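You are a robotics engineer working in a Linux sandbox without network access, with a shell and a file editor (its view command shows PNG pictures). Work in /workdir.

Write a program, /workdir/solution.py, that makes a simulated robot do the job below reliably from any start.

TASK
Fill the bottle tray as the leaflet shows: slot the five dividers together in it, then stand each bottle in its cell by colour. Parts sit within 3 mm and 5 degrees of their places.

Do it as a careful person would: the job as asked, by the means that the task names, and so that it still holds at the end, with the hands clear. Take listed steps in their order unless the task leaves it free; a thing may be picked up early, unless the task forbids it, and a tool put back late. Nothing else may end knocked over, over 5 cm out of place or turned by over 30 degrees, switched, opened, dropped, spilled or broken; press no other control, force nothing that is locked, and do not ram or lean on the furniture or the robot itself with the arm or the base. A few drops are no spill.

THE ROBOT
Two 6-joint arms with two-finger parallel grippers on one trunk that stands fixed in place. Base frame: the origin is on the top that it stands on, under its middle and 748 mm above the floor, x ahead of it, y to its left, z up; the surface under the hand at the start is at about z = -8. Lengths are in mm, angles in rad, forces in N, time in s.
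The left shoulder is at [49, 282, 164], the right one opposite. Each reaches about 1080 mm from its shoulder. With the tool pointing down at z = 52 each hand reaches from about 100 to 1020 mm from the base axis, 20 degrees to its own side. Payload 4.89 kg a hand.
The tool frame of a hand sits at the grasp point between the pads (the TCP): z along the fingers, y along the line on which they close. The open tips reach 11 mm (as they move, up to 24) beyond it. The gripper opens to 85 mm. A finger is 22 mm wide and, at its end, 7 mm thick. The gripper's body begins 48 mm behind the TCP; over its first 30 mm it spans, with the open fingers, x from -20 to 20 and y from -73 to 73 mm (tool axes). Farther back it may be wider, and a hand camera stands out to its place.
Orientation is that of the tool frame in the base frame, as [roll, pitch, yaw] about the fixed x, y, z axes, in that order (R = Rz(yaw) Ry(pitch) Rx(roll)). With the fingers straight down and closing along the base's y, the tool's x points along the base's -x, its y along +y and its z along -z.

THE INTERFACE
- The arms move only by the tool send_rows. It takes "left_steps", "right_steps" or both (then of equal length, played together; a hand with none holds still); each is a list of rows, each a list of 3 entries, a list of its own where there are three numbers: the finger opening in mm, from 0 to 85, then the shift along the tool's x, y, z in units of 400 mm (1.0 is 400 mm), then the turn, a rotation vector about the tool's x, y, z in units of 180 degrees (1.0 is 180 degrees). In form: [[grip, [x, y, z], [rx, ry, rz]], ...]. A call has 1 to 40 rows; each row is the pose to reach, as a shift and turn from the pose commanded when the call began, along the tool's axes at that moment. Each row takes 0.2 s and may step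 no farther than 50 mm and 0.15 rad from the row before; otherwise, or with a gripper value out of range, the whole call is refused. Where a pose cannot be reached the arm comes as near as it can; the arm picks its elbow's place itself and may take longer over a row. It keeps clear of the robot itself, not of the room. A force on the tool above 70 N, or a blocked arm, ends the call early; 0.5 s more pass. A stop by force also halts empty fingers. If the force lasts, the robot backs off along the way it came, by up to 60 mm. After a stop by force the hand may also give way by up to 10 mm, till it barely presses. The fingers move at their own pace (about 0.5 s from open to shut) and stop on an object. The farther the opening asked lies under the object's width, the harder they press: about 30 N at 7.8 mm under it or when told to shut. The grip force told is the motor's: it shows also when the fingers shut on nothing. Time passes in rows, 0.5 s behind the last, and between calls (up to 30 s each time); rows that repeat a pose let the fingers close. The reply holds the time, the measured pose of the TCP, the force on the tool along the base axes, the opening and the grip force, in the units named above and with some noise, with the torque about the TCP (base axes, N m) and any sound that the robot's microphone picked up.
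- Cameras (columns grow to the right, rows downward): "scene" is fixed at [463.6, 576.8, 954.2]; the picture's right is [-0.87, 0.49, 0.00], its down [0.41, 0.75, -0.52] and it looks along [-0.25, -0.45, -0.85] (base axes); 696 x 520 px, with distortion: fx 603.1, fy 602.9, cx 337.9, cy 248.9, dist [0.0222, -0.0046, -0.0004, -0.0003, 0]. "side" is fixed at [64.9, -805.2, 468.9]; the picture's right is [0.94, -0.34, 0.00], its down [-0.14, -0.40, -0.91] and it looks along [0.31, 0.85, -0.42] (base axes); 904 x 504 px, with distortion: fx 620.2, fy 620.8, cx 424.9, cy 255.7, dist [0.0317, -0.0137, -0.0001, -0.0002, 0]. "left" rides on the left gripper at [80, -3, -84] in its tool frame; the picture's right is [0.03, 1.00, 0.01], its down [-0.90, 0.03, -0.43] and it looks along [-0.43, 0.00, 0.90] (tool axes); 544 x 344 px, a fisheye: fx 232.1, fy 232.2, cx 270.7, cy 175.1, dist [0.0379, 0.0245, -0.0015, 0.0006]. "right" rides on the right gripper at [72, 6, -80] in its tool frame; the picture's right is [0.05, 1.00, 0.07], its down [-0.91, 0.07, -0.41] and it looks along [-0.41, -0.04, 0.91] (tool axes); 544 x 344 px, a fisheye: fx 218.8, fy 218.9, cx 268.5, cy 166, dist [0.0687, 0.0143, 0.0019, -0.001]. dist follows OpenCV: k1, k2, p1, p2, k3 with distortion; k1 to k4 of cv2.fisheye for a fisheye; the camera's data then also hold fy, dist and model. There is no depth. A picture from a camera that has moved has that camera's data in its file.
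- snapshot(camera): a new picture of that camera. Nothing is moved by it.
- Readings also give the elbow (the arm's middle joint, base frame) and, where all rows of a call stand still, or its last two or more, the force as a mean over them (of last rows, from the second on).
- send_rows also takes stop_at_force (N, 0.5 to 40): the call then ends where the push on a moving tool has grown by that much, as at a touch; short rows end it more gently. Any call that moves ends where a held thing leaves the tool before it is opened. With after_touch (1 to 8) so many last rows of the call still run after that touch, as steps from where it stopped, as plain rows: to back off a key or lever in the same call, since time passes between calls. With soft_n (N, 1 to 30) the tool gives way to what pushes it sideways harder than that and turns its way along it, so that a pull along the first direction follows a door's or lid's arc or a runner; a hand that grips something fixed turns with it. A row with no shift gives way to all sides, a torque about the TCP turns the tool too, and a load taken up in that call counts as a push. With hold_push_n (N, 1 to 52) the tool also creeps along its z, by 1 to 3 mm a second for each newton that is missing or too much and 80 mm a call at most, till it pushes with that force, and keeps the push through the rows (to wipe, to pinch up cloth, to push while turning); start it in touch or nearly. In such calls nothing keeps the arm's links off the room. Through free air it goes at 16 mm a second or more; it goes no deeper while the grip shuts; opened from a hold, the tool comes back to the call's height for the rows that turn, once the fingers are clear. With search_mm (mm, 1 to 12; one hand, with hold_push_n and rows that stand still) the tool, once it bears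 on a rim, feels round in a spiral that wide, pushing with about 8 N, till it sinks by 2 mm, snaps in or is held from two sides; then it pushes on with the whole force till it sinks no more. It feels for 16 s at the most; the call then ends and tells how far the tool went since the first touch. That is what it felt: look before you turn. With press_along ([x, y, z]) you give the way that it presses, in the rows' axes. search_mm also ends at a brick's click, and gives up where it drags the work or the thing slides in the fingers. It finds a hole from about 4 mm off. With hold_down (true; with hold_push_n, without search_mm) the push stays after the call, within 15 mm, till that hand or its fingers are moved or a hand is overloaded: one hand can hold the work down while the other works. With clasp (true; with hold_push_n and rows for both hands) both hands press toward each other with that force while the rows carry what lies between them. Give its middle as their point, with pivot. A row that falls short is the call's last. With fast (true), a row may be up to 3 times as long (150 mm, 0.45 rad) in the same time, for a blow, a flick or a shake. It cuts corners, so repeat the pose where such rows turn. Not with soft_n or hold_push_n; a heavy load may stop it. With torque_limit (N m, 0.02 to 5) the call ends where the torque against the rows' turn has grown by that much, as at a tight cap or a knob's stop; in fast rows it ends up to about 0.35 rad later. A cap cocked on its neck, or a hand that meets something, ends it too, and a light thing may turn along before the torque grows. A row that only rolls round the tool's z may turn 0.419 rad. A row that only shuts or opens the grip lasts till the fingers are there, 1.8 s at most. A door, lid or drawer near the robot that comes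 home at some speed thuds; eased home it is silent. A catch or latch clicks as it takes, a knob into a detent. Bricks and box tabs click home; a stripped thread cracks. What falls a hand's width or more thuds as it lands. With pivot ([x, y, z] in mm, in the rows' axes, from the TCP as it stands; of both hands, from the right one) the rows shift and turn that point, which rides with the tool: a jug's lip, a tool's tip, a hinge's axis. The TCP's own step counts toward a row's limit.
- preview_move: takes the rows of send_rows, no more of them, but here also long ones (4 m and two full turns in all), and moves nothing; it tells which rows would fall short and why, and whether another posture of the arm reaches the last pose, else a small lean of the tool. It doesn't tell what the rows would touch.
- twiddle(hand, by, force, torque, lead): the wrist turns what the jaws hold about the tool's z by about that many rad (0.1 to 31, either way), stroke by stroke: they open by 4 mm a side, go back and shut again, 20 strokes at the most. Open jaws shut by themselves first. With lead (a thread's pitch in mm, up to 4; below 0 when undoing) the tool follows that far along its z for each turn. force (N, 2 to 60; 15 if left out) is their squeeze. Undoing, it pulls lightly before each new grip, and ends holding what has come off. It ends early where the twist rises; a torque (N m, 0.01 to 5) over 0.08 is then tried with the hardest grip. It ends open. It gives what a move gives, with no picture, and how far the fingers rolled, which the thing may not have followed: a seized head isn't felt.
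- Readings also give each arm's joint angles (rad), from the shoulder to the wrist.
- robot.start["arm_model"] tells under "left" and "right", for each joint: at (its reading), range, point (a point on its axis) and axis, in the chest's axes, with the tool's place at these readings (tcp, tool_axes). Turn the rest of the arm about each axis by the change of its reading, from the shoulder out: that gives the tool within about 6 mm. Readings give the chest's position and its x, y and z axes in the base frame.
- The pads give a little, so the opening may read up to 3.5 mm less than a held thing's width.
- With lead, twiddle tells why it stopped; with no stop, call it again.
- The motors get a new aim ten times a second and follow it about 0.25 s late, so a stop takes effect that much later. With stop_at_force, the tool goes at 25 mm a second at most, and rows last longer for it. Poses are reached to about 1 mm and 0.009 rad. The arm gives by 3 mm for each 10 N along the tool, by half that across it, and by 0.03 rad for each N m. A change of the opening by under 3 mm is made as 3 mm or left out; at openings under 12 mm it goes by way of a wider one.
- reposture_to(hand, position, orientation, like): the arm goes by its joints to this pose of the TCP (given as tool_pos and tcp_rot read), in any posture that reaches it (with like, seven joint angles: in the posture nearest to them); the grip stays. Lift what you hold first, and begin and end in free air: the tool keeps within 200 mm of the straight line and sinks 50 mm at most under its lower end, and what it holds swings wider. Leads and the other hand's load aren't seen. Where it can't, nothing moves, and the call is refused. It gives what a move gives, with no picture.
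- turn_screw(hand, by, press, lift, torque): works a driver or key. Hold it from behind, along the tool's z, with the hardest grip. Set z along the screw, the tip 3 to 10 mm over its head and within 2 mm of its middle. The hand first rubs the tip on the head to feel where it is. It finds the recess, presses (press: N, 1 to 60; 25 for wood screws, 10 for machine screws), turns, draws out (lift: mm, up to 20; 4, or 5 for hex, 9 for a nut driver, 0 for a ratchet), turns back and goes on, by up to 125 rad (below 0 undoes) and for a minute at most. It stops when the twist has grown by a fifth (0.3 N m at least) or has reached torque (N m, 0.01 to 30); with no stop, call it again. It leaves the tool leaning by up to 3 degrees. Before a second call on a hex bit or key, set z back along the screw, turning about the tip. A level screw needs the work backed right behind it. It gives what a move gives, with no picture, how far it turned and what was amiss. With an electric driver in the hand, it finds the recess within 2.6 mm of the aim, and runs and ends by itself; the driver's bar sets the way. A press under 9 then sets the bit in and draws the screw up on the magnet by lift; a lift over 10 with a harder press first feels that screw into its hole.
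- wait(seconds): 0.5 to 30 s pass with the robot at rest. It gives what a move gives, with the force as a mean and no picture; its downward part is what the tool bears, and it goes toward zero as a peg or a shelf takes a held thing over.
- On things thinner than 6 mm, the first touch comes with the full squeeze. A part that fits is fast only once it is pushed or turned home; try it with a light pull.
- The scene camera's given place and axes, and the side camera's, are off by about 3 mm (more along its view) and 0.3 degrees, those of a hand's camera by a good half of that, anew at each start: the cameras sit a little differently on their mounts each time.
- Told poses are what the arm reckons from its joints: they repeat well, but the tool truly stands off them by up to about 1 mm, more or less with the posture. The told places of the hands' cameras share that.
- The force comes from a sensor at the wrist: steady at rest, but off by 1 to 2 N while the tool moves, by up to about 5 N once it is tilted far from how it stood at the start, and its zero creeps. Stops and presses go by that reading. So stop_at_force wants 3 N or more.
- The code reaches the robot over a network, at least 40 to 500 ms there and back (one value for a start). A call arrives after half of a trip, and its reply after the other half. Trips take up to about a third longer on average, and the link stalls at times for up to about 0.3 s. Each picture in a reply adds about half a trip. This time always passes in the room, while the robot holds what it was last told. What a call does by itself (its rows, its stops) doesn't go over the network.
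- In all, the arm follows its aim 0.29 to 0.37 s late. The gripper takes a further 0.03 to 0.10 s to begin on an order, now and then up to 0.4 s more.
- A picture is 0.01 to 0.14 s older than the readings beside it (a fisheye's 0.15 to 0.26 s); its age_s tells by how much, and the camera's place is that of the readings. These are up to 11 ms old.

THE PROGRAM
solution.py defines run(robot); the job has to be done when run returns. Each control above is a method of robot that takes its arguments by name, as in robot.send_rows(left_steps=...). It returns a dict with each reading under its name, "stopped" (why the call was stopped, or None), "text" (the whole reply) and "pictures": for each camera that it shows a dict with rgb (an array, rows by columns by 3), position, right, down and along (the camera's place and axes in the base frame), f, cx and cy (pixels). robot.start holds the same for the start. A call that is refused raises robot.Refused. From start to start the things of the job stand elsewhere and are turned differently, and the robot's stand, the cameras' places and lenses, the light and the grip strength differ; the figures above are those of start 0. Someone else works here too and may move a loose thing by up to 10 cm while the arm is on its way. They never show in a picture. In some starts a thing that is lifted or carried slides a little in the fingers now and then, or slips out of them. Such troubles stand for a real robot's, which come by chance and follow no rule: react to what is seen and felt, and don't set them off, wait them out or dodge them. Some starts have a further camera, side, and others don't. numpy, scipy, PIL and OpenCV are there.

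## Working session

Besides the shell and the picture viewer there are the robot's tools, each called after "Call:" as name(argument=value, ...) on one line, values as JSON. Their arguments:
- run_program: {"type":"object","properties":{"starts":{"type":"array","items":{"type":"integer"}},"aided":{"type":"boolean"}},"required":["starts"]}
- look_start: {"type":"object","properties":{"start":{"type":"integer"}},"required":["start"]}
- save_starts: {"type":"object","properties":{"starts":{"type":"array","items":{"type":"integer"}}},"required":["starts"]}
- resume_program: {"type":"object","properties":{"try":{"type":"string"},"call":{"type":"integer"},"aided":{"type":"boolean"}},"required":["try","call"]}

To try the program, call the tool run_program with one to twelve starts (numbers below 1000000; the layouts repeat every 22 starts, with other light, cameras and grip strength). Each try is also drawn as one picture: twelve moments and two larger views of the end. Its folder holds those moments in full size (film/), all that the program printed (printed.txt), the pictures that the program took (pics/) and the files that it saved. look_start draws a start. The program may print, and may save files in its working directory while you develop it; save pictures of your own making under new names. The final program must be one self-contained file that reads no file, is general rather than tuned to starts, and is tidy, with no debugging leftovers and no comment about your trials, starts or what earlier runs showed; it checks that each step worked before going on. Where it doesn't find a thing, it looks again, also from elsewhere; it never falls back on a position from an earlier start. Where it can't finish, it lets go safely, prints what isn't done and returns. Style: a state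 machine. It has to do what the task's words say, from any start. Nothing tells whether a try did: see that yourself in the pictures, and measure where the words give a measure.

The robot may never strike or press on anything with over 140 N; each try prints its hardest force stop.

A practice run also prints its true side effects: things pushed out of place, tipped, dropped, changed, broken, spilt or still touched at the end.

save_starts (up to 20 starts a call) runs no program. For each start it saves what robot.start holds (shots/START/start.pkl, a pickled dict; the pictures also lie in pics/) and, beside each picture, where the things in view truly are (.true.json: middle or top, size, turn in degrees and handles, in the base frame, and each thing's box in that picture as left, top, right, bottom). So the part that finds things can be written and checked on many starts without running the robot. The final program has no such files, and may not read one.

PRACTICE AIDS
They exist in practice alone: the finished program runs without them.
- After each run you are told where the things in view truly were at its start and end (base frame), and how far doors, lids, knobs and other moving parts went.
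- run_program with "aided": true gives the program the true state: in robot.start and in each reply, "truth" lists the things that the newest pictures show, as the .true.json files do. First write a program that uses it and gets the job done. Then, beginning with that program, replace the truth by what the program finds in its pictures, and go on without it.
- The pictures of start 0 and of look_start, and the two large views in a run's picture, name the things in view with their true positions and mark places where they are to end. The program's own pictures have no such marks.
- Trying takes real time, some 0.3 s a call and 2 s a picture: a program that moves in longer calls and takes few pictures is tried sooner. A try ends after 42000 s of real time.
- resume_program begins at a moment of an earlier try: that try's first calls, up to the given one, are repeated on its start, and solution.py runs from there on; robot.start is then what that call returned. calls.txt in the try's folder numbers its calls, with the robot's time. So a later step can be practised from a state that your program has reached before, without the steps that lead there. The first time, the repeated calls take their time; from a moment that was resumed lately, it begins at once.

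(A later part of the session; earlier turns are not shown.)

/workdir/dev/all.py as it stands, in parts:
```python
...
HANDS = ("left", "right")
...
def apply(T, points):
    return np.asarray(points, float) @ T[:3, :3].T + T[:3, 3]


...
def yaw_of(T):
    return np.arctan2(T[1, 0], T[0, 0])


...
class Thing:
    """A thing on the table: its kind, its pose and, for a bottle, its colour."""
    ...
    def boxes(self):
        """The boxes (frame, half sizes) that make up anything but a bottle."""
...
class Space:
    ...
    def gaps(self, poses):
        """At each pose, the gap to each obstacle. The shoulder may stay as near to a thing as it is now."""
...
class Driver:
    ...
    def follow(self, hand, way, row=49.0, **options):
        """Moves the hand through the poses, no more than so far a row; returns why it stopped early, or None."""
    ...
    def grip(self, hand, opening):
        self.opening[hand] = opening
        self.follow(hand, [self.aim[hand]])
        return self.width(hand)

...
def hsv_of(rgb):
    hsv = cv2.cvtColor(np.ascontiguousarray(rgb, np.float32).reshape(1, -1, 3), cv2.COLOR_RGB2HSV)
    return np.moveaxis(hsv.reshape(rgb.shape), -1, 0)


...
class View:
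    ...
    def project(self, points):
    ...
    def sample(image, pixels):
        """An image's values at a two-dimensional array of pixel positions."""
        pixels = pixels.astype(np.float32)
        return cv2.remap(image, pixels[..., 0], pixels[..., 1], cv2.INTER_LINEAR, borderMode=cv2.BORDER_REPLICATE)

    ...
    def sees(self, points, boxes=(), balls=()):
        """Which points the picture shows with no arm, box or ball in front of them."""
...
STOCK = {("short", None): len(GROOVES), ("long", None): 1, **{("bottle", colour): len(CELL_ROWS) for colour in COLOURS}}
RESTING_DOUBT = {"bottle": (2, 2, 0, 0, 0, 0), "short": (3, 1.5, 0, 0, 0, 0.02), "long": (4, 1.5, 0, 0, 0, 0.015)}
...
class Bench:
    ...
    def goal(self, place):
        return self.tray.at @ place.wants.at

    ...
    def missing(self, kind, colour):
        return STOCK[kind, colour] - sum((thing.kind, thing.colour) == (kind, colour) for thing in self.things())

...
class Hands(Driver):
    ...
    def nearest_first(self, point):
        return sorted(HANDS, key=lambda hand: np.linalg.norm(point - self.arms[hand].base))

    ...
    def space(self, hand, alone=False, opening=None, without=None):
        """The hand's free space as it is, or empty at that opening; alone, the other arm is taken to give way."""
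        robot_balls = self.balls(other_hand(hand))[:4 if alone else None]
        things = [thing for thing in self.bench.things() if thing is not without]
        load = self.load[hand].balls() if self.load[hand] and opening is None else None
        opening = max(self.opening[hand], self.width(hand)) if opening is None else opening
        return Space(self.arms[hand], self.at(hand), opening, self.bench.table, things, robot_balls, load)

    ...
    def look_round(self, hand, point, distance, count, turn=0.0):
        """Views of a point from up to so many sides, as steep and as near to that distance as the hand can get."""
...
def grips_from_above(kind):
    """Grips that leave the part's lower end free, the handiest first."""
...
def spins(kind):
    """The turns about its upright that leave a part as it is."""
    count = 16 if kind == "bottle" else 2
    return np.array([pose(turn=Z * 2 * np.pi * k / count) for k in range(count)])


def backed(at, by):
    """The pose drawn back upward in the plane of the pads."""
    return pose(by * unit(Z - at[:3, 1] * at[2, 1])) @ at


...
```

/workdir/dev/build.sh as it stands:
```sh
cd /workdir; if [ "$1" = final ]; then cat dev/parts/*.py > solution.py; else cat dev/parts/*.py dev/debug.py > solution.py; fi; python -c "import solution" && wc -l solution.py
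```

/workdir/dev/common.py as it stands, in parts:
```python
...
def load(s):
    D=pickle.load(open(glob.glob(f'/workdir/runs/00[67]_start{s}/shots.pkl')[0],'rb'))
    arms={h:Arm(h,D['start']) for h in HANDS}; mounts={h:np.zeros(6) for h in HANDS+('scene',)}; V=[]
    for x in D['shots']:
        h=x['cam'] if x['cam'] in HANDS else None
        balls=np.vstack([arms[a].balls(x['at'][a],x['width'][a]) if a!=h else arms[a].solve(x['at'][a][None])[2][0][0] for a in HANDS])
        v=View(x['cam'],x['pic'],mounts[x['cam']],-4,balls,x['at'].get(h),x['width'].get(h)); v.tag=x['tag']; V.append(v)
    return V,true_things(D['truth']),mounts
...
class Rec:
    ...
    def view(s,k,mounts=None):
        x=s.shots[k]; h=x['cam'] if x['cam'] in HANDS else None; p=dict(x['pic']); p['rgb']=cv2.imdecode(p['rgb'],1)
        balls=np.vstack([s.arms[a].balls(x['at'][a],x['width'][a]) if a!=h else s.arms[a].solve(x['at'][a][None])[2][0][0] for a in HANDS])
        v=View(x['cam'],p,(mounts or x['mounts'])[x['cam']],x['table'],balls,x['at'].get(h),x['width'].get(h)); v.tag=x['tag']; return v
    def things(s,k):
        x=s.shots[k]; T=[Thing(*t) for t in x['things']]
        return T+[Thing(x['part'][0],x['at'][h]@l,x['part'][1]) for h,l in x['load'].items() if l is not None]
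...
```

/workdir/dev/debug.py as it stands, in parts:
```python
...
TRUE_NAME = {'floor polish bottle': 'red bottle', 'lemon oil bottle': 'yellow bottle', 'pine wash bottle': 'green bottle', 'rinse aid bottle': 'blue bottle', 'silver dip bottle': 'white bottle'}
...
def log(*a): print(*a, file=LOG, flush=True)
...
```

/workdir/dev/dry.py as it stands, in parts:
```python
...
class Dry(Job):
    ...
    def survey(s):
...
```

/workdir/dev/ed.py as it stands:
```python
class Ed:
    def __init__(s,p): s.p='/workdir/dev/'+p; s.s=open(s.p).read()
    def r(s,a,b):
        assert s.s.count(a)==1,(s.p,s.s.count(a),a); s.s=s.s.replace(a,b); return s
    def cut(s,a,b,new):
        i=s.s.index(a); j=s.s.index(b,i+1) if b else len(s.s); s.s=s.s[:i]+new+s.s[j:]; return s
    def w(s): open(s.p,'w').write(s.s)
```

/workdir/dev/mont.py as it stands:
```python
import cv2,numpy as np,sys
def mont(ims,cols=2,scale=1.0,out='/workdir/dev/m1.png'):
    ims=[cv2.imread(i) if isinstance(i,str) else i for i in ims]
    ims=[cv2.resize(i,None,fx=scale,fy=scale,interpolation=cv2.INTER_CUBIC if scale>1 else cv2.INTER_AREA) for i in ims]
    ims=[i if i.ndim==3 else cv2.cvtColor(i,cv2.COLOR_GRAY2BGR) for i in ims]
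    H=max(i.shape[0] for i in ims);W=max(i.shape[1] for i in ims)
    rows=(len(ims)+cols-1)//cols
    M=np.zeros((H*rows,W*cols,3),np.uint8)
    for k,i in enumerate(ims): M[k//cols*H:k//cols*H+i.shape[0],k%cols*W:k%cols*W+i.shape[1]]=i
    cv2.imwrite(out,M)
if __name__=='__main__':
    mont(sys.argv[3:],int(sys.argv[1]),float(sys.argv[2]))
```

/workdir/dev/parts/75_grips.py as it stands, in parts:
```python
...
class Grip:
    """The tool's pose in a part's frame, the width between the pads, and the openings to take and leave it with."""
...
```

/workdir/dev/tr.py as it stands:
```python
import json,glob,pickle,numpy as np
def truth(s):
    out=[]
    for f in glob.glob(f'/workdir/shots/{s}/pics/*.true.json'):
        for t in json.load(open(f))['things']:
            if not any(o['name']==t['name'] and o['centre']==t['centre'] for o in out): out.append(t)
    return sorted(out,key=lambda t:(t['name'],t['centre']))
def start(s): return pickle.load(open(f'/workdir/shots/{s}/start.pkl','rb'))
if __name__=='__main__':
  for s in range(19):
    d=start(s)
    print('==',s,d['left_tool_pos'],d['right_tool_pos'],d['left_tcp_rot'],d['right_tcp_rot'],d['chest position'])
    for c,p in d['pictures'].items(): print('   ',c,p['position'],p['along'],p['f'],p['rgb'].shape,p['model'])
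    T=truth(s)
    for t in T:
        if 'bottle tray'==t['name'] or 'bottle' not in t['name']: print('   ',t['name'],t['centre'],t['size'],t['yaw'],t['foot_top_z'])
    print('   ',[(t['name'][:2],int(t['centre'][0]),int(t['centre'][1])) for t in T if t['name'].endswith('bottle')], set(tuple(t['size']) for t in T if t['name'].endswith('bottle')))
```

Call:
run_program(starts=[25,27,28,29,30,32,33,34,35,36], aided=true)

```text
start 25: the program ran to its end; ended at 755 s after 465 calls; force stops 0; side effects: none; picture: runs/011_start25/film.png
truly, at the start (base frame, mm): bottle tray middle [261.0, 9.0, 13.0], turned -153.0 degrees; long divider middle [254.0, 258.0, 25.0], turned 44.0 degrees; short divider middle [204.0, 310.0, 33.0], turned -136.0 degrees; short divider middle [229.0, 284.0, 33.0], turned -136.0 degrees; short divider middle [279.0, 232.0, 33.0], turned -136.0 degrees; short divider middle [304.0, 206.0, 33.0], turned -136.0 degrees; floor polish bottle middle [439.0, 5.0, 42.0], turned -16.0 degrees; floor polish bottle middle [171.0, -171.0, 42.0], turned 98.0 degrees; lemon oil bottle middle [412.0, -396.0, 42.0], turned 169.0 degrees; lemon oil bottle middle [360.0, -281.0, 42.0], turned -12.0 degrees; pine wash bottle middle [163.0, -252.0, 42.0], turned 162.0 degrees; pine wash bottle middle [249.0, -139.0, 42.0], turned -19.0 degrees; rinse aid bottle middle [438.0, -106.0, 42.0], turned 46.0 degrees; rinse aid bottle middle [303.0, -274.0, 42.0], turned 6.0 degrees; silver dip bottle middle [352.0, -89.0, 42.0], turned 18.0 degrees; silver dip bottle middle [508.0, -184.0, 42.0], turned 163.0 degrees
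truly, at the end (base frame, mm): bottle tray middle [261.0, 9.0, 13.0], turned -153.0 degrees; long divider middle [261.0, 9.0, 21.0], turned 27.0 degrees; short divider middle [325.0, 42.0, 29.0], turned -63.0 degrees; short divider middle [282.0, 20.0, 29.0], turned -63.0 degrees; short divider middle [240.0, -2.0, 29.0], turned 117.0 degrees; short divider middle [197.0, -23.0, 29.0], turned 117.0 degrees; floor polish bottle middle [359.0, 31.0, 46.0], turned -12.0 degrees; floor polish bottle middle [188.0, -205.0, 10.0], turned 166.0 degrees; lemon oil bottle middle [293.0, 53.0, 46.0], turned -120.0 degrees; lemon oil bottle middle [315.0, 10.0, 46.0], turned 38.0 degrees; pine wash bottle middle [270.0, -13.0, 46.0], turned 166.0 degrees; pine wash bottle middle [249.0, 30.0, 46.0], turned 8.0 degrees; rinse aid bottle middle [206.0, 9.0, 46.0], turned 72.0 degrees; rinse aid bottle middle [229.0, -33.0, 46.0], turned 56.0 degrees; silver dip bottle middle [186.0, -54.0, 46.0], turned 44.0 degrees; silver dip bottle middle [165.0, -11.0, 46.0], turned -148.0 degrees
grasp: stopped in row 2 (right hand): the held thing left the tool; the commanded pose is now the measured one
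carry: stopped in row 7 (right hand): the held thing left the tool; the commanded pose is now the measured one
Not in place: red bottle

start 27: the program ran to its end; ended at 112 s after 46 calls; force stops 0; side effects: none; picture: runs/011_start27/film.png
truly, at the start (base frame, mm): bottle tray middle [253.0, -36.0, 13.0], turned -79.0 degrees; long divider middle [194.0, 224.0, 25.0], turned -1.0 degrees; short divider middle [201.0, 296.0, 33.0], turned 180.0 degrees; short divider middle [201.0, 260.0, 33.0], turned 179.0 degrees; short divider middle [201.0, 188.0, 33.0], turned 180.0 degrees; short divider middle [201.0, 152.0, 33.0], turned 180.0 degrees; floor polish bottle middle [542.0, -185.0, 42.0], turned -57.0 degrees; floor polish bottle middle [428.0, -179.0, 42.0], turned -16.0 degrees; lemon oil bottle middle [90.0, -176.0, 42.0], turned -136.0 degrees; lemon oil bottle middle [343.0, -302.0, 42.0], turned 22.0 degrees; pine wash bottle middle [397.0, -362.0, 42.0], turned 11.0 degrees; pine wash bottle middle [213.0, -364.0, 42.0], turned -142.0 degrees; rinse aid bottle middle [487.0, -359.0, 42.0], turned 10.0 degrees; rinse aid bottle middle [263.0, -523.0, 42.0], turned 38.0 degrees; silver dip bottle middle [438.0, -257.0, 42.0], turned -67.0 degrees; silver dip bottle middle [337.0, -200.0, 42.0], turned 74.0 degrees
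truly, at the end (base frame, mm): bottle tray middle [253.0, -36.0, 13.0], turned -79.0 degrees; long divider middle [194.0, 224.0, 25.0], turned -1.0 degrees; short divider middle [201.0, 296.0, 33.0], turned 180.0 degrees; short divider middle [201.0, 260.0, 33.0], turned 179.0 degrees; short divider middle [201.0, 188.0, 33.0], turned 180.0 degrees; short divider middle [201.0, 152.0, 33.0], turned 180.0 degrees; floor polish bottle middle [542.0, -185.0, 42.0], turned -57.0 degrees; floor polish bottle middle [428.0, -179.0, 42.0], turned -16.0 degrees; lemon oil bottle middle [90.0, -176.0, 42.0], turned -136.0 degrees; lemon oil bottle middle [343.0, -302.0, 42.0], turned 22.0 degrees; pine wash bottle middle [397.0, -362.0, 42.0], turned 11.0 degrees; pine wash bottle middle [213.0, -364.0, 42.0], turned -142.0 degrees; rinse aid bottle middle [487.0, -359.0, 42.0], turned 10.0 degrees; rinse aid bottle middle [263.0, -523.0, 42.0], turned 38.0 degrees; silver dip bottle middle [438.0, -257.0, 42.0], turned -67.0 degrees; silver dip bottle middle [337.0, -200.0, 42.0], turned 74.0 degrees
Not in place: long divider, short divider, short divider, short divider, short divider, red bottle, yellow bottle, green bottle, blue bottle, white bottle, red bottle, yellow bottle, green bottle, blue bottle, white bottle

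start 28: the program ran to its end; ended at 766 s after 426 calls; force stops 0; side effects: none; picture: runs/011_start28/film.png
truly, at the start (base frame, mm): bottle tray middle [299.0, 44.0, 13.0], turned -87.0 degrees; long divider middle [283.0, 299.0, 25.0], turned -35.0 degrees; short divider middle [324.0, 358.0, 33.0], turned 145.0 degrees; short divider middle [303.0, 329.0, 33.0], turned 145.0 degrees; short divider middle [262.0, 269.0, 33.0], turned 145.0 degrees; short divider middle [242.0, 240.0, 33.0], turned 145.0 degrees; floor polish bottle middle [362.0, -138.0, 42.0], turned 8.0 degrees; floor polish bottle middle [216.0, -152.0, 42.0], turned 123.0 degrees; lemon oil bottle middle [437.0, -62.0, 42.0], turned -51.0 degrees; lemon oil bottle middle [292.0, -122.0, 42.0], turned -18.0 degrees; pine wash bottle middle [256.0, -288.0, 42.0], turned -147.0 degrees; pine wash bottle middle [294.0, -187.0, 42.0], turned 101.0 degrees; rinse aid bottle middle [363.0, -239.0, 42.0], turned 175.0 degrees; rinse aid bottle middle [109.0, -177.0, 42.0], turned 73.0 degrees; silver dip bottle middle [129.0, -309.0, 42.0], turned 107.0 degrees; silver dip bottle middle [337.0, -427.0, 42.0], turned 123.0 degrees
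truly, at the end (base frame, mm): bottle tray middle [300.0, 44.0, 13.0], turned -86.0 degrees; long divider middle [300.0, 44.0, 21.0], turned -86.0 degrees; short divider middle [305.0, -28.0, 29.0], turned -176.0 degrees; short divider middle [302.0, 20.0, 29.0], turned -176.0 degrees; short divider middle [295.0, 116.0, 29.0], turned 4.0 degrees; short divider middle [298.0, 68.0, 29.0], turned 4.0 degrees; floor polish bottle middle [270.0, 139.0, 46.0], turned 35.0 degrees; floor polish bottle middle [318.0, 141.0, 46.0], turned 149.0 degrees; lemon oil bottle middle [273.0, 89.0, 46.0], turned -25.0 degrees; lemon oil bottle middle [321.0, 95.0, 46.0], turned 9.0 degrees; pine wash bottle middle [323.0, 47.0, 46.0], turned -98.0 degrees; pine wash bottle middle [275.0, 43.0, 46.0], turned 127.0 degrees; rinse aid bottle middle [279.0, -5.0, 46.0], turned -137.0 degrees; rinse aid bottle middle [328.0, -2.0, 46.0], turned 100.0 degrees; silver dip bottle middle [329.0, -52.0, 46.0], turned 110.0 degrees; silver dip bottle middle [282.0, -52.0, 46.0], turned -166.0 degrees
The tray is filled.

start 29: the program ran to its end; ended at 724 s after 436 calls; force stops 0; side effects: none; picture: runs/011_start29/film.png
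truly, at the start (base frame, mm): bottle tray middle [280.0, -126.0, 13.0], turned 12.0 degrees; long divider middle [374.0, 190.0, 25.0], turned 10.0 degrees; short divider middle [361.0, 261.0, 33.0], turned -170.0 degrees; short divider middle [367.0, 226.0, 33.0], turned -170.0 degrees; short divider middle [380.0, 155.0, 33.0], turned -170.0 degrees; short divider middle [386.0, 119.0, 33.0], turned -170.0 degrees; floor polish bottle middle [475.0, -253.0, 42.0], turned -62.0 degrees; floor polish bottle middle [278.0, -470.0, 42.0], turned 23.0 degrees; lemon oil bottle middle [550.0, -385.0, 42.0], turned 145.0 degrees; lemon oil bottle middle [326.0, -222.0, 42.0], turned 113.0 degrees; pine wash bottle middle [452.0, -163.0, 42.0], turned 24.0 degrees; pine wash bottle middle [281.0, -373.0, 42.0], turned 32.0 degrees; rinse aid bottle middle [162.0, -310.0, 42.0], turned 122.0 degrees; rinse aid bottle middle [276.0, -539.0, 42.0], turned -27.0 degrees; silver dip bottle middle [400.0, -279.0, 42.0], turned 89.0 degrees; silver dip bottle middle [127.0, -191.0, 42.0], turned 16.0 degrees
truly, at the end (base frame, mm): bottle tray middle [280.0, -127.0, 13.0], turned 12.0 degrees; long divider middle [281.0, -127.0, 21.0], turned 12.0 degrees; short divider middle [351.0, -111.0, 29.0], turned 102.0 degrees; short divider middle [304.0, -122.0, 29.0], turned 102.0 degrees; short divider middle [257.0, -132.0, 29.0], turned 103.0 degrees; short divider middle [211.0, -142.0, 29.0], turned 102.0 degrees; floor polish bottle middle [370.0, -82.0, 46.0], turned -28.0 degrees; floor polish bottle middle [381.0, -131.0, 46.0], turned 103.0 degrees; lemon oil bottle middle [323.0, -93.0, 46.0], turned -158.0 degrees; lemon oil bottle middle [332.0, -139.0, 46.0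], turned 125.0 degrees; pine wash bottle middle [274.0, -105.0, 46.0], turned 59.0 degrees; pine wash bottle middle [286.0, -149.0, 46.0], turned 89.0 degrees; rinse aid bottle middle [239.0, -160.0, 46.0], turned 134.0 degrees; rinse aid bottle middle [228.0, -113.0, 46.0], turned 74.0 degrees; silver dip bottle middle [181.0, -123.0, 46.0], turned 146.0 degrees; silver dip bottle middle [193.0, -171.0, 46.0], turned 6.0 degrees
The tray is filled.

start 30: the program ran to its end; ended at 827 s after 441 calls; force stops 0; side effects: none; picture: runs/011_start30/film.png
truly, at the start (base frame, mm): bottle tray middle [226.0, 80.0, 16.0], turned 176.0 degrees; long divider middle [329.0, 308.0, 28.0], turned -18.0 degrees; short divider middle [351.0, 377.0, 36.0], turned 162.0 degrees; short divider middle [340.0, 342.0, 36.0], turned 162.0 degrees; short divider middle [318.0, 274.0, 36.0], turned 162.0 degrees; short divider middle [307.0, 240.0, 36.0], turned 162.0 degrees; floor polish bottle middle [283.0, -282.0, 45.0], turned -1.0 degrees; floor polish bottle middle [241.0, -36.0, 45.0], turned -71.0 degrees; lemon oil bottle middle [390.0, -177.0, 45.0], turned -22.0 degrees; lemon oil bottle middle [488.0, -174.0, 45.0], turned 1.0 degrees; pine wash bottle middle [303.0, -107.0, 45.0], turned -84.0 degrees; pine wash bottle middle [158.0, -313.0, 45.0], turned -92.0 degrees; rinse aid bottle middle [424.0, 14.0, 45.0], turned 29.0 degrees; rinse aid bottle middle [416.0, -61.0, 45.0], turned 45.0 degrees; silver dip bottle middle [121.0, -67.0, 45.0], turned 22.0 degrees; silver dip bottle middle [178.0, -177.0, 45.0], turned -5.0 degrees
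truly, at the end (base frame, mm): bottle tray middle [228.0, 80.0, 16.0], turned 176.0 degrees; long divider middle [228.0, 81.0, 24.0], turned -4.0 degrees; short divider middle [204.0, 82.0, 32.0], turned 86.0 degrees; short divider middle [156.0, 86.0, 32.0], turned 85.0 degrees; short divider middle [252.0, 79.0, 32.0], turned 86.0 degrees; short divider middle [300.0, 75.0, 32.0], turned 85.0 degrees; floor polish bottle middle [134.0, 113.0, 49.0], turned 62.0 degrees; floor polish bottle middle [130.0, 65.0, 49.0], turned -53.0 degrees; lemon oil bottle middle [181.0, 109.0, 49.0], turned 20.0 degrees; lemon oil bottle middle [180.0, 60.0, 49.0], turned 41.0 degrees; pine wash bottle middle [227.0, 57.0, 49.0], turned -67.0 degrees; pine wash bottle middle [230.0, 105.0, 49.0], turned -51.0 degrees; rinse aid bottle middle [272.0, 52.0, 49.0], turned 25.0 degrees; rinse aid bottle middle [278.0, 100.0, 49.0], turned 63.0 degrees; silver dip bottle middle [323.0, 49.0, 49.0], turned 18.0 degrees; silver dip bottle middle [326.0, 98.0, 49.0], turned 13.0 degrees
The tray is filled.

start 32: the program ran to its end; ended at 878 s after 433 calls; force stops 0; side effects: none; picture: runs/011_start32/film.png
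truly, at the start (base frame, mm): bottle tray middle [266.0, 131.0, 17.0], turned -95.0 degrees; long divider middle [294.0, 427.0, 29.0], turned -24.0 degrees; short divider middle [322.0, 493.0, 37.0], turned 156.0 degrees; short divider middle [308.0, 460.0, 37.0], turned 156.0 degrees; short divider middle [279.0, 394.0, 37.0], turned 156.0 degrees; short divider middle [265.0, 361.0, 37.0], turned 156.0 degrees; floor polish bottle middle [329.0, -211.0, 46.0], turned -177.0 degrees; floor polish bottle middle [253.0, -45.0, 46.0], turned -162.0 degrees; lemon oil bottle middle [406.0, -215.0, 46.0], turned 120.0 degrees; lemon oil bottle middle [134.0, -157.0, 46.0], turned -79.0 degrees; pine wash bottle middle [228.0, -106.0, 46.0], turned -163.0 degrees; pine wash bottle middle [133.0, -12.0, 46.0], turned -10.0 degrees; rinse aid bottle middle [557.0, -27.0, 46.0], turned 134.0 degrees; rinse aid bottle middle [370.0, 74.0, 46.0], turned -148.0 degrees; silver dip bottle middle [384.0, -152.0, 46.0], turned 14.0 degrees; silver dip bottle middle [389.0, -291.0, 46.0], turned -109.0 degrees
truly, at the end (base frame, mm): bottle tray middle [266.0, 129.0, 17.0], turned -95.0 degrees; long divider middle [266.0, 129.0, 25.0], turned -95.0 degrees; short divider middle [260.0, 57.0, 33.0], turned -5.0 degrees; short divider middle [264.0, 105.0, 33.0], turned 175.0 degrees; short divider middle [268.0, 153.0, 33.0], turned -5.0 degrees; short divider middle [273.0, 201.0, 33.0], turned -5.0 degrees; floor polish bottle middle [299.0, 223.0, 50.0], turned -138.0 degrees; floor polish bottle middle [253.0, 228.0, 50.0], turned -145.0 degrees; lemon oil bottle middle [248.0, 180.0, 50.0], turned 161.0 degrees; lemon oil bottle middle [294.0, 176.0, 50.0], turned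 -62.0 degrees; pine wash bottle middle [289.0, 128.0, 50.0], turned -146.0 degrees; pine wash bottle middle [242.0, 131.0, 50.0], turned -16.0 degrees; rinse aid bottle middle [238.0, 84.0, 50.0], turned 152.0 degrees; rinse aid bottle middle [286.0, 79.0, 50.0], turned -153.0 degrees; silver dip bottle middle [235.0, 36.0, 50.0], turned 31.0 degrees; silver dip bottle middle [282.0, 33.0, 50.0], turned -68.0 degrees
The tray is filled.

start 33: the program ran to its end; ended at 376 s after 204 calls; force stops 0; side effects: none; picture: runs/011_start33/film.png
truly, at the start (base frame, mm): bottle tray middle [256.0, 18.0, 20.0], turned 8.0 degrees; long divider middle [225.0, 244.0, 32.0], turned 43.0 degrees; short divider middle [177.0, 297.0, 40.0], turned -137.0 degrees; short divider middle [201.0, 271.0, 40.0], turned -137.0 degrees; short divider middle [250.0, 218.0, 40.0], turned -137.0 degrees; short divider middle [274.0, 191.0, 40.0], turned -137.0 degrees; floor polish bottle middle [399.0, -324.0, 49.0], turned -41.0 degrees; floor polish bottle middle [489.0, 15.0, 49.0], turned 143.0 degrees; lemon oil bottle middle [269.0, -280.0, 49.0], turned -53.0 degrees; lemon oil bottle middle [209.0, -286.0, 49.0], turned 16.0 degrees; pine wash bottle middle [604.0, -119.0, 49.0], turned -16.0 degrees; pine wash bottle middle [504.0, -146.0, 49.0], turned -7.0 degrees; rinse aid bottle middle [414.0, -201.0, 49.0], turned 5.0 degrees; rinse aid bottle middle [432.0, -113.0, 49.0], turned 45.0 degrees; silver dip bottle middle [374.0, -128.0, 49.0], turned -4.0 degrees; silver dip bottle middle [255.0, -149.0, 49.0], turned 9.0 degrees
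truly, at the end (base frame, mm): bottle tray middle [257.0, 17.0, 20.0], turned 8.0 degrees; long divider middle [257.0, 17.0, 28.0], turned 8.0 degrees; short divider middle [329.0, 27.0, 36.0], turned -82.0 degrees; short divider middle [281.0, 20.0, 36.0], turned -82.0 degrees; short divider middle [188.0, 123.0, -1.0], turned 104.0 degrees; short divider middle [274.0, 192.0, 40.0], turned -137.0 degrees; floor polish bottle middle [399.0, -324.0, 49.0], turned -41.0 degrees; floor polish bottle middle [489.0, 15.0, 49.0], turned 143.0 degrees; lemon oil bottle middle [269.0, -280.0, 49.0], turned -53.0 degrees; lemon oil bottle middle [209.0, -286.0, 49.0], turned 16.0 degrees; pine wash bottle middle [604.0, -119.0, 49.0], turned -16.0 degrees; pine wash bottle middle [504.0, -146.0, 49.0], turned -7.0 degrees; rinse aid bottle middle [414.0, -201.0, 49.0], turned 5.0 degrees; rinse aid bottle middle [432.0, -113.0, 49.0], turned 45.0 degrees; silver dip bottle middle [374.0, -128.0, 49.0], turned -4.0 degrees; silver dip bottle middle [255.0, -149.0, 49.0], turned 9.0 degrees
grasp: stopped in row 6 (left hand): the held thing left the tool; the commanded pose is now the measured one
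carry: stopped in row 4 (left hand): the held thing left the tool; the commanded pose is now the measured one
Not in place: short divider, short divider, red bottle, yellow bottle, green bottle, blue bottle, white bottle, red bottle, yellow bottle, green bottle, blue bottle, white bottle

start 34: the program ran to its end; ended at 761 s after 457 calls; force stops 0; side effects: none; picture: runs/011_start34/film.png
truly, at the start (base frame, mm): bottle tray middle [256.0, 85.0, 17.0], turned -93.0 degrees; long divider middle [301.0, 351.0, 29.0], turned -15.0 degrees; short divider middle [319.0, 421.0, 37.0], turned 166.0 degrees; short divider middle [310.0, 386.0, 37.0], turned 165.0 degrees; short divider middle [292.0, 316.0, 37.0], turned 165.0 degrees; short divider middle [283.0, 281.0, 37.0], turned 165.0 degrees; floor polish bottle middle [462.0, -237.0, 46.0], turned -38.0 degrees; floor polish bottle middle [404.0, -198.0, 46.0], turned 13.0 degrees; lemon oil bottle middle [490.0, -102.0, 46.0], turned -148.0 degrees; lemon oil bottle middle [127.0, -136.0, 46.0], turned -174.0 degrees; pine wash bottle middle [404.0, -132.0, 46.0], turned -94.0 degrees; pine wash bottle middle [446.0, -28.0, 46.0], turned 116.0 degrees; rinse aid bottle middle [276.0, -288.0, 46.0], turned -102.0 degrees; rinse aid bottle middle [253.0, -108.0, 46.0], turned -110.0 degrees; silver dip bottle middle [122.0, -51.0, 46.0], turned 67.0 degrees; silver dip bottle middle [325.0, -210.0, 46.0], turned 7.0 degrees
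truly, at the end (base frame, mm): bottle tray middle [257.0, 82.0, 17.0], turned -93.0 degrees; long divider middle [257.0, 82.0, 25.0], turned -93.0 degrees; short divider middle [256.0, 58.0, 33.0], turned 178.0 degrees; short divider middle [260.0, 154.0, 33.0], turned -3.0 degrees; short divider middle [258.0, 106.0, 33.0], turned -3.0 degrees; short divider middle [253.0, 10.0, 33.0], turned -3.0 degrees; floor polish bottle middle [237.0, 179.0, 50.0], turned 5.0 degrees; floor polish bottle middle [286.0, 178.0, 50.0], turned 56.0 degrees; lemon oil bottle middle [236.0, 131.0, 50.0], turned -105.0 degrees; lemon oil bottle middle [285.0, 129.0, 50.0], turned -176.0 degrees; pine wash bottle middle [279.0, 80.0, 50.0], turned -75.0 degrees; pine wash bottle middle [231.0, 82.0, 50.0], turned 136.0 degrees; rinse aid bottle middle [278.0, 32.0, 50.0], turned -60.0 degrees; rinse aid bottle middle [229.0, 34.0, 50.0], turned -90.0 degrees; silver dip bottle middle [229.0, -12.0, 50.0], turned 65.0 degrees; silver dip bottle middle [278.0, -14.0, 50.0], turned 27.0 degrees
The tray is filled.

start 35: the program ran to its end; ended at 766 s after 434 calls; force stops 0; side effects: none; picture: runs/011_start35/film.png
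truly, at the start (base frame, mm): bottle tray middle [343.0, 4.0, 17.0], turned 92.0 degrees; long divider middle [327.0, 344.0, 29.0], turned 8.0 degrees; short divider middle [318.0, 415.0, 37.0], turned -172.0 degrees; short divider middle [323.0, 380.0, 37.0], turned -172.0 degrees; short divider middle [332.0, 308.0, 37.0], turned -172.0 degrees; short divider middle [337.0, 273.0, 37.0], turned -172.0 degrees; floor polish bottle middle [204.0, -414.0, 46.0], turned -107.0 degrees; floor polish bottle middle [367.0, -249.0, 46.0], turned 104.0 degrees; lemon oil bottle middle [153.0, -54.0, 46.0], turned 82.0 degrees; lemon oil bottle middle [592.0, -170.0, 46.0], turned 168.0 degrees; pine wash bottle middle [493.0, -295.0, 46.0], turned -27.0 degrees; pine wash bottle middle [482.0, -364.0, 46.0], turned -19.0 degrees; rinse aid bottle middle [257.0, -215.0, 46.0], turned -4.0 degrees; rinse aid bottle middle [287.0, -316.0, 46.0], turned -91.0 degrees; silver dip bottle middle [328.0, -167.0, 46.0], turned -165.0 degrees; silver dip bottle middle [155.0, -318.0, 46.0], turned -93.0 degrees
truly, at the end (base frame, mm): bottle tray middle [344.0, 3.0, 17.0], turned 92.0 degrees; long divider middle [344.0, 3.0, 26.0], turned -88.0 degrees; short divider middle [342.0, 75.0, 33.0], turned 2.0 degrees; short divider middle [343.0, 27.0, 33.0], turned 2.0 degrees; short divider middle [344.0, -21.0, 33.0], turned -178.0 degrees; short divider middle [346.0, -69.0, 33.0], turned -179.0 degrees; floor polish bottle middle [363.0, 100.0, 50.0], turned -38.0 degrees; floor polish bottle middle [318.0, 99.0, 50.0], turned 150.0 degrees; lemon oil bottle middle [366.0, 52.0, 50.0], turned 61.0 degrees; lemon oil bottle middle [318.0, 51.0, 50.0], turned -167.0 degrees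; pine wash bottle middle [318.0, 2.0, 50.0], turned 19.0 degrees; pine wash bottle middle [367.0, 2.0, 50.0], turned 27.0 degrees; rinse aid bottle middle [320.0, -46.0, 50.0], turned 20.0 degrees; rinse aid bottle middle [370.0, -45.0, 50.0], turned -45.0 degrees; silver dip bottle middle [323.0, -94.0, 50.0], turned -141.0 degrees; silver dip bottle middle [372.0, -92.0, 50.0], turned -93.0 degrees
The tray is filled.

start 36: the program ran to its end; ended at 690 s after 430 calls; force stops 0; side effects: none; picture: runs/011_start36/film.png
truly, at the start (base frame, mm): bottle tray middle [219.0, 51.0, 18.0], turned 169.0 degrees; long divider middle [371.0, 375.0, 30.0], turned -7.0 degrees; short divider middle [380.0, 446.0, 38.0], turned 173.0 degrees; short divider middle [375.0, 410.0, 38.0], turned 173.0 degrees; short divider middle [366.0, 339.0, 38.0], turned 173.0 degrees; short divider middle [362.0, 303.0, 38.0], turned 173.0 degrees; floor polish bottle middle [558.0, -171.0, 47.0], turned -122.0 degrees; floor polish bottle middle [449.0, -207.0, 47.0], turned -169.0 degrees; lemon oil bottle middle [428.0, -83.0, 47.0], turned -9.0 degrees; lemon oil bottle middle [272.0, -204.0, 47.0], turned 21.0 degrees; pine wash bottle middle [417.0, -344.0, 47.0], turned -70.0 degrees; pine wash bottle middle [326.0, -142.0, 47.0], turned 176.0 degrees; rinse aid bottle middle [180.0, -135.0, 47.0], turned 56.0 degrees; rinse aid bottle middle [354.0, -352.0, 47.0], turned 9.0 degrees; silver dip bottle middle [385.0, -127.0, 47.0], turned -1.0 degrees; silver dip bottle middle [272.0, -380.0, 47.0], turned -77.0 degrees
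truly, at the end (base frame, mm): bottle tray middle [219.0, 51.0, 18.0], turned 169.0 degrees; long divider middle [219.0, 51.0, 26.0], turned -12.0 degrees; short divider middle [242.0, 46.0, 34.0], turned 79.0 degrees; short divider middle [148.0, 66.0, 34.0], turned 78.0 degrees; short divider middle [195.0, 56.0, 34.0], turned 79.0 degrees; short divider middle [290.0, 36.0, 34.0], turned 79.0 degrees; floor polish bottle middle [121.0, 47.0, 51.0], turned -89.0 degrees; floor polish bottle middle [130.0, 94.0, 51.0], turned -113.0 degrees; lemon oil bottle middle [168.0, 38.0, 51.0], turned 24.0 degrees; lemon oil bottle middle [177.0, 85.0, 51.0], turned 54.0 degrees; pine wash bottle middle [223.0, 75.0, 51.0], turned -14.0 degrees; pine wash bottle middle [215.0, 26.0, 51.0], turned -151.0 degrees; rinse aid bottle middle [260.0, 19.0, 51.0], turned 67.0 degrees; rinse aid bottle middle [270.0, 65.0, 51.0], turned 66.0 degrees; silver dip bottle middle [308.0, 9.0, 51.0], turned 9.0 degrees; silver dip bottle middle [318.0, 56.0, 51.0], turned 1.0 degrees
The tray is filled.
```

```bash
cd /workdir/runs; cut -c1-200 011_start27/log.txt | head -5; echo; grep -B3 -A4 "held" 011_start25/log.txt | cut -c1-190; echo; grep -B3 -A4 "held" 011_start33/log.txt | cut -c1-190; grep -c "no side" 011_*/log.txt | tr '\n' ' '; echo; grep -h stop 011_*/log.txt | awk '{print $NF}' | sort -n | awk '{a[int($1)]++} END{for(k in a) printf "%s:%s ",k,a[k]}'
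```

```text
   33   0 survey    75.7s table -10.6 tray err[ 0.4  0.7 -0.6] tilt 0.0/0 0.96/0.94/2886 0.97/0.97/2884 missing [] leaflet False []
   82  10 calibrate 29.4s table -8.4 tray err[0.5 0.7 1.6] tilt 0.0/0 0.97/0.99/4784 missing [] leaflet False []
   82  16 choose     0.0s 
  107  16 search    18.4s table -8.4 tray err[0.5 0.3 1.6] tilt 0.0/0 0.97/0.99/1885 missing [] leaflet True []
  107  22 choose     0.1s 

  338  50 check      2.0s  | tray err[ 0.  -0.  -0.1]  1.00/1.00/257 off [ 1.4 -0.1] 0.80/0.75/46 true err[ 1.8  0.6 -0.1] tilt 0.0/0
  338  51 choose     0.0s red bottle at [ 171.8 -169.7   39.1] by right grip 0 cost 0.1 
  344  51 approach   4.1s err[ 1.4  0.3 -2.9] tilt 0.0/0 0.74/0.68/72 d[ 0.6 -1.   0.  -0.   0.  -0. ]
      stop right [ 172.1 -170.1  120.9] F [ 0.  -0.3 -0.8] w 0.0 stopped in row 2 (right hand): the held  [] short -0.2
  353  52 grasp      5.0s 
  356  52 recover    1.3s 
  371  52 search    11.7s table -10.1 tray err[ 0.2 -0.4 -0.1] tilt 0.0/0 0.98/0.98/1065 missing [] leaflet True []
  371  57 choose     0.0s red bottle at [ 172.9 -171.2   41.9] by right grip 0 cost 0.1 
  377  57 approach   3.7s err[ 1.1  0.  -0.1] tilt 0.0/0 0.89/0.93/72 d[ 0.2  0.2  0.  -0.   0.   0. ]
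  386  58 grasp      5.8s 
      stop right [263.4 -72.  229.8] F [ 0.   0.3 -0.6] w 0.0 stopped in row 7 (right hand): the held  ['heard: thud'] short -1.1
  388  58 carry      2.1s 
  391  58 recover    1.7s 
  408  58 search    13.1s table -10.1 tray err[ 0.4 -0.3 -0.1] tilt 0.0/0 1.00/0.99/1324 missing [('bottle', 'red')] leaflet True []
  408  63 choose     0.0s 

   72  10 calibrate 26.4s table -5.3 tray err[ 0.  -0.  -2.3] tilt 0.0/0 0.97/0.98/4613 missing [] leaflet True []
   72  16 choose     0.0s long divider at [225.  244.4  28.2] by left grip 0 cost 5.4 
   76  16 approach   2.9s err[ 0.6  0.9 -3.8] tilt 0.0/0 0.97/0.76/174 d[ 0.8 -0.   0.   0.  -0.   0.1]
      stop left [224.7 245.4 141.1] F [0.5 0.6 0. ] w 0.0 stopped in row 6 (left hand): the held t [] short -0.1
   85  17 grasp      7.3s 
   88  17 recover    2.3s 
  105  17 search    15.7s table -5.3 tray err[-0.   0.  -2.3] tilt 0.0/0 0.96/0.97/1476 missing [] leaflet True []
  105  23 choose     0.0s long divider at [224.1 243.7  29.7] by left grip 0 cost 4.7 
--
  238  41 choose     0.0s short divider at [249.6 217.8  36.2] by left grip 0 cost 3.4 
  246  41 approach   5.0s err[ 0.4  0.1 -3.8] tilt 0.0/0 0.95/0.75/73 d[ 0.1  0.4  0.  -0.  -0.   0.1]
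  256  42 grasp      7.3s 
      stop left [234.1 179.7 191.1] F [ 0.5  0.9 -0.3] w 0.0 stopped in row 4 (left hand): the held t [] short 31.4
  258  42 carry      1.4s 
  260  42 recover    1.7s 
  278  42 search    15.4s table -5.3 tray err[-0.3 -0.1 -2.3] tilt 0.0/0 0.99/0.98/1564 missing [('short', None)] leaflet True []
  278  48 choose     0.0s 
011_start25/log.txt:1 011_start27/log.txt:0 011_start28/log.txt:0 011_start29/log.txt:1 011_start30/log.txt:0 011_start32/log.txt:0 011_start33/log.txt:0 011_start34/log.txt:0 011_start35/log.txt:1 011_start36/log.txt:1 
0:2 7:9 13:4 31:1 4:1 5:54 10:9 -1:1 8:7 43:1 41:1 11:11 12:3 6:55 9:3 
```

```bash
cd /workdir/dev; python - <<'EOF'
from ed import Ed
e=Ed('debug.py')
e.r("    def err(t):","""    rng = np.random.default_rng(int(abs(robot.start['right_tool_pos'][0] + robot.start['pictures']['left']['f']) * 100)); send = robot.send_rows; inj = {'load': None, 'left': None, 'n': 0}
    odds = INJECT[rng.integers(len(INJECT))] if INJECT else {}; log('inject', odds)
    class Proxy:
        def __getattr__(self, n): return getattr(robot, n)
        def send_rows(self, **k):
            m = job.move; key = m and m.hand + '_steps'
            if m and hands.load[m.hand] and key in k and cur['state'] in ('grasp', 'lift', 'carry'):
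                if inj['load'] is not hands.load[m.hand]:
                    inj['load'] = hands.load[m.hand]; inj['left'] = int(rng.integers(*odds.get('rows', (2, 14)))) if rng.random() < odds.get(m.part.kind, 0) and inj['n'] < odds.get('most', 99) and cur['state'] != 'carry' and m.part.tilt < 0.2 else None
                if inj['left'] is not None:
                    rows = k[key]; n = inj['left']; inj['left'] -= len(rows)
                    if n < len(rows):
                        inj['left'] = None; inj['n'] += 1; rows = rows[:n] + [[m.grip.width + 14] + r[1:] for r in (rows[n:] + rows[-1:] * 3)[:3]]
                        send(**{key: rows}); rep = send(**{key: [[0.0, [0, 0, 0], [0, 0, 0]]]}); rep['stopped'] = 'INJECTED: the held thing left the tool'; return rep
            return send(**k)
    hands.robot = Proxy()
    def collect():
        lost = [s for s in STOCK if bench.missing(*s)]
        for kind, colour in lost:
            name = Thing(kind, np.eye(4), colour).name
            c = [x for s in shots[-6:] for x in s['truth'] if TRUE_NAME.get(x['name'], x['name']) == name and all(np.linalg.norm(t.middle - x['centre']) > 8 for t in bench.things() if t.kind == kind) and all(np.linalg.norm(np.array(g) - x['centre']) > 8 for g in gone)]
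            STOCK[kind, colour] -= 1; job.searches = job.setbacks = 0
            if c:
                gone.append(c[0]['centre']); cur['state'] = 'close'; n0 = len(shots); p = np.array(c[0]['centre'])
                hands.look_round(hands.nearest_first(p)[0], p, 230, 5); log('LOST', n0, len(shots), c[0])
    gone = []
    def err(t):""")
e.r("            log('%5.0f %3d","            if COLLECT and name == 'search': collect()\n            log('%5.0f %3d")
e.r("LOG = open(","COLLECT = True\nINJECT = [dict(long=1, short=1, bottle=0.8), dict(short=0.85, bottle=0.8), dict(long=1, short=0.85, bottle=0.7), dict(bottle=0.75, rows=(5, 20))]\nLOG = open(")
e.w()
EOF
sh build.sh; cat > t5.py <<'EOF'
from common import *
R=Rec(sys.argv[1]); k=int(sys.argv[2]); tr=[t for x in R.shots[:k+1] for t in x['truth'] or []]
for t in R.things(k):
    n=min(tr[::-1],key=lambda x:np.linalg.norm(t.middle-x['centre'])); 
    if np.linalg.norm(t.middle-n['centre'])>4: print(t.kind,t.colour,t.middle,np.degrees(yaw_of(t.at)).round(),n['name'],n['centre'])
EOF
python t5.py 011_start27 21
```

```text
1670 solution.py
rack None [201.   225.1    2.39] -0.0 long divider [194.0, 224.0, 25.0]
leaflet None [522.22 153.3  126.4 ] -69.0 short divider [201.0, 152.0, 33.0]
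```

```bash
cd /workdir/dev; cat > t6.py <<'EOF'
from dry import *
def from_rec(name,k):
    R=Rec(name); x=R.shots[k]; j=Dry(int(name.split('start')[1])%22 if int(name.split('start')[1])%22!=19 else 41); j.survey(); b=j.bench; T=R.things(k)
    b.table=x['table']; b.tray=T[0]; b.rack=[t for t in T if t.kind=='rack'][0]; b.leaflet=[t for t in T if t.kind=='leaflet'][0]; b.loose=[t for t in T if t.kind in RESTING_DOUBT]
    for h in HANDS: j.hands.follow(h,[x['at'][h]])
    return j
if __name__=='__main__':
  j=from_rec('011_start27',21); part=[t for t in j.bench.loose if t.kind=='long'][0]; H=j.hands
  for g in grips_from_above('long'):
    for h in HANDS:
        o=[]
        for at,op,rise in ((part.at,16,115),(j.bench.goal(j.bench.places[0]),14,85)):
            sp=H.space(h,True,op,part); P=at@spins('long')@g.tool
            for p in P:
                G=sp.gaps(np.array([backed(p,by) for by in (0,rise/2,rise)])); i,k=np.unravel_index(G.argmin(),G.shape); o.append('%6.1f(%d,%d)'%(G.min(),i,k))
        print(g.cost,h,*o)
EOF
python t6.py
```

```text
0 left    1.5(0,26)   -6.8(0,0)   24.0(0,16)   24.0(0,17)
0 right    1.5(0,26)    1.5(0,26)   24.0(0,16)   24.0(0,17)
6.0 left -999.0(0,0)   -0.0(0,26)   24.0(0,16)   24.0(0,17)
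6.0 right    0.2(0,26)   -0.0(0,26)   24.0(0,16)   24.0(0,17)
6.0 left   -0.0(0,26) -999.0(0,0)   24.0(0,17)   24.0(0,17)
6.0 right   -0.0(0,26)    0.2(0,26)   24.0(0,17)   24.0(0,17)
11.0 left -999.0(0,0)   -2.9(0,26)   24.0(0,17)   24.0(0,17)
11.0 right   -2.5(0,26)   -2.9(0,26)   24.0(0,17)   24.0(0,17)
11.0 left   -2.9(0,26) -999.0(0,0)   22.0(0,15)   22.0(0,14)
11.0 right   -2.9(0,26)   -2.5(0,26)   22.0(0,15)   22.0(0,14)
16.0 left -999.0(0,0)   -5.6(0,26)   21.6(0,16)   21.6(0,16)
16.0 right   -5.5(0,28)   -5.6(0,26)   21.6(0,16)   21.6(0,16)
16.0 left -999.0(0,0) -999.0(0,0)   -7.1(0,15)   -7.1(0,14)
16.0 right   -5.6(0,26)   -5.5(0,28)   -7.1(0,15)   -7.1(0,14)
```

```bash
cd /workdir/dev; python - <<'EOF'
from ed import Ed
e=Ed('parts/75_grips.py')
e.r('Grip((20 * (kind == "short"), 0, top - 12), lean','Grip((20, 0, top - 12) if kind == "short" else (0, 0, top - 8), lean')
e.r('np.where(room > 0.5, 0.6 * np.maximum(10 - room, 0), np.inf)','np.where(room > -2, 0.6 * np.maximum(10 - room, 0) + 30 * (room < 0.5), np.inf)').w()
EOF
sh build.sh; cat > hue.py <<'EOF'
from common import *
for s in (25,27,28,29,30,32,33,34,35,36):
    R=Rec('011_start%d'%s); T=R.things(16); out=[]
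    for cam in ('left','right','scene'):
        S={}
        for k in range(16):
            if R.shots[k]['cam']!=cam: continue
            v=R.view(k,R.shots[16]['mounts'])
            for t in T:
                if t.kind=='short': L={'face':[(x,y,z) for x in range(-40,41,10) for y in (-2.3,2.3) for z in (40,50,60)],'top':[(x,0,70.3) for x in range(-40,41,5)]}
                elif t.kind=='tray': L={'floor':[(x,y,4) for x in range(-100,101,20) for y in (-20,0,20)],'rim':[(x,y,46.3) for x in range(-110,111,10) for y in (-52,52)]}
                elif t.kind=='rack': L={'rack':[(x,y,26.3) for x in (-25,25) for y in (-88,-85,85,88,18,-18,54,-54)]}
                else: continue
                for n,p in L.items():
                    p=apply(t.at,p); p=p[v.sees(p,[b for u in T if u.kind!='bottle' for b in u.boxes()])]
                    if len(p): S.setdefault(n,[]).append(v.sample(v.rgb,v.project(p)[None])[0])
        out.append(' '.join('%s %2.0f±%.0f %.2f %.2f'%(n[:2],np.median(h[0]),np.subtract(*np.percentile(h[0],(84,16)))/2,np.median(h[1]),np.median(h[2])) for n in ('face','top','floor','rack') if n in S for h in [hsv_of(np.vstack(S[n]))]))
    print(s,' | '.join(out[:2]))
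EOF
python hue.py
```

```text
1670 solution.py
25 fa 32±3 0.52 0.44 to 34±2 0.35 0.99 fl 30±1 0.54 0.96 ra 28±2 0.37 0.74 | fa 35±2 0.62 0.47 to 37±1 0.42 0.87 fl 32±1 0.62 0.94 ra 32±1 0.44 0.93
27 fa 36±2 0.59 0.46 to 39±1 0.36 1.10 fl 30±2 0.48 0.91 ra 35±1 0.31 0.88 | fa 33±1 0.67 0.60 to 35±1 0.50 0.91 fl 25±1 0.54 0.93 ra 32±0 0.46 0.85
28 fa 34±3 0.63 0.56 to 37±2 0.32 1.34 fl 26±1 0.57 0.98 ra 28±2 0.40 0.86 | fa 34±2 0.57 0.63 to 35±1 0.29 1.34 fl 24±1 0.51 1.09 ra 27±1 0.33 1.21
29 fa 33±2 0.54 0.52 to 33±2 0.32 1.31 fl 31±1 0.51 1.02 ra 30±2 0.42 0.80 | fa 33±2 0.53 0.59 to 33±1 0.30 1.42 fl 30±1 0.52 0.97 ra 31±1 0.42 0.99
30 fa 36±2 0.67 0.65 to 38±1 0.35 1.63 fl 29±1 0.57 1.19 ra 33±1 0.43 1.03 | fa 35±2 0.55 0.74 to 37±1 0.30 1.53 fl 28±1 0.50 1.21 ra 32±1 0.40 1.26
32 fa 31±2 0.63 0.58 to 32±1 0.36 1.47 fl 26±1 0.55 1.14 ra 29±1 0.39 0.99 | fa 31±1 0.51 0.96 to 30±1 0.38 1.44 fl 24±1 0.53 1.27 ra 27±1 0.39 1.09
33 fa 35±2 0.54 0.53 to 35±1 0.35 1.27 fl 27±1 0.49 0.95 ra 32±1 0.32 0.91 | fa 36±2 0.63 0.53 to 36±2 0.38 1.14 fl 29±1 0.54 0.91 ra 34±1 0.40 0.96
34 fa 33±3 0.47 0.63 to 31±2 0.32 0.98 fl 30±1 0.61 0.92 ra 29±1 0.44 0.75 | fa 35±2 0.38 0.89 to 34±1 0.34 1.01 fl 31±1 0.55 1.02 ra 31±0 0.41 0.98
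35 fa 32±3 0.61 0.60 to 34±2 0.44 1.12 fl 24±1 0.59 0.97 ra 25±3 0.37 0.91 | fa 38±1 0.52 0.88 to 38±1 0.55 0.87 fl 28±1 0.61 1.00 ra 31±1 0.44 0.95
36 fa 33±3 0.60 0.46 to 37±1 0.33 1.18 fl 28±1 0.56 1.05 ra 35±1 0.40 0.86 | fa 37±3 0.49 0.71 to 34±2 0.38 1.02 fl 28±1 0.58 1.13 ra 36±2 0.46 0.87
```

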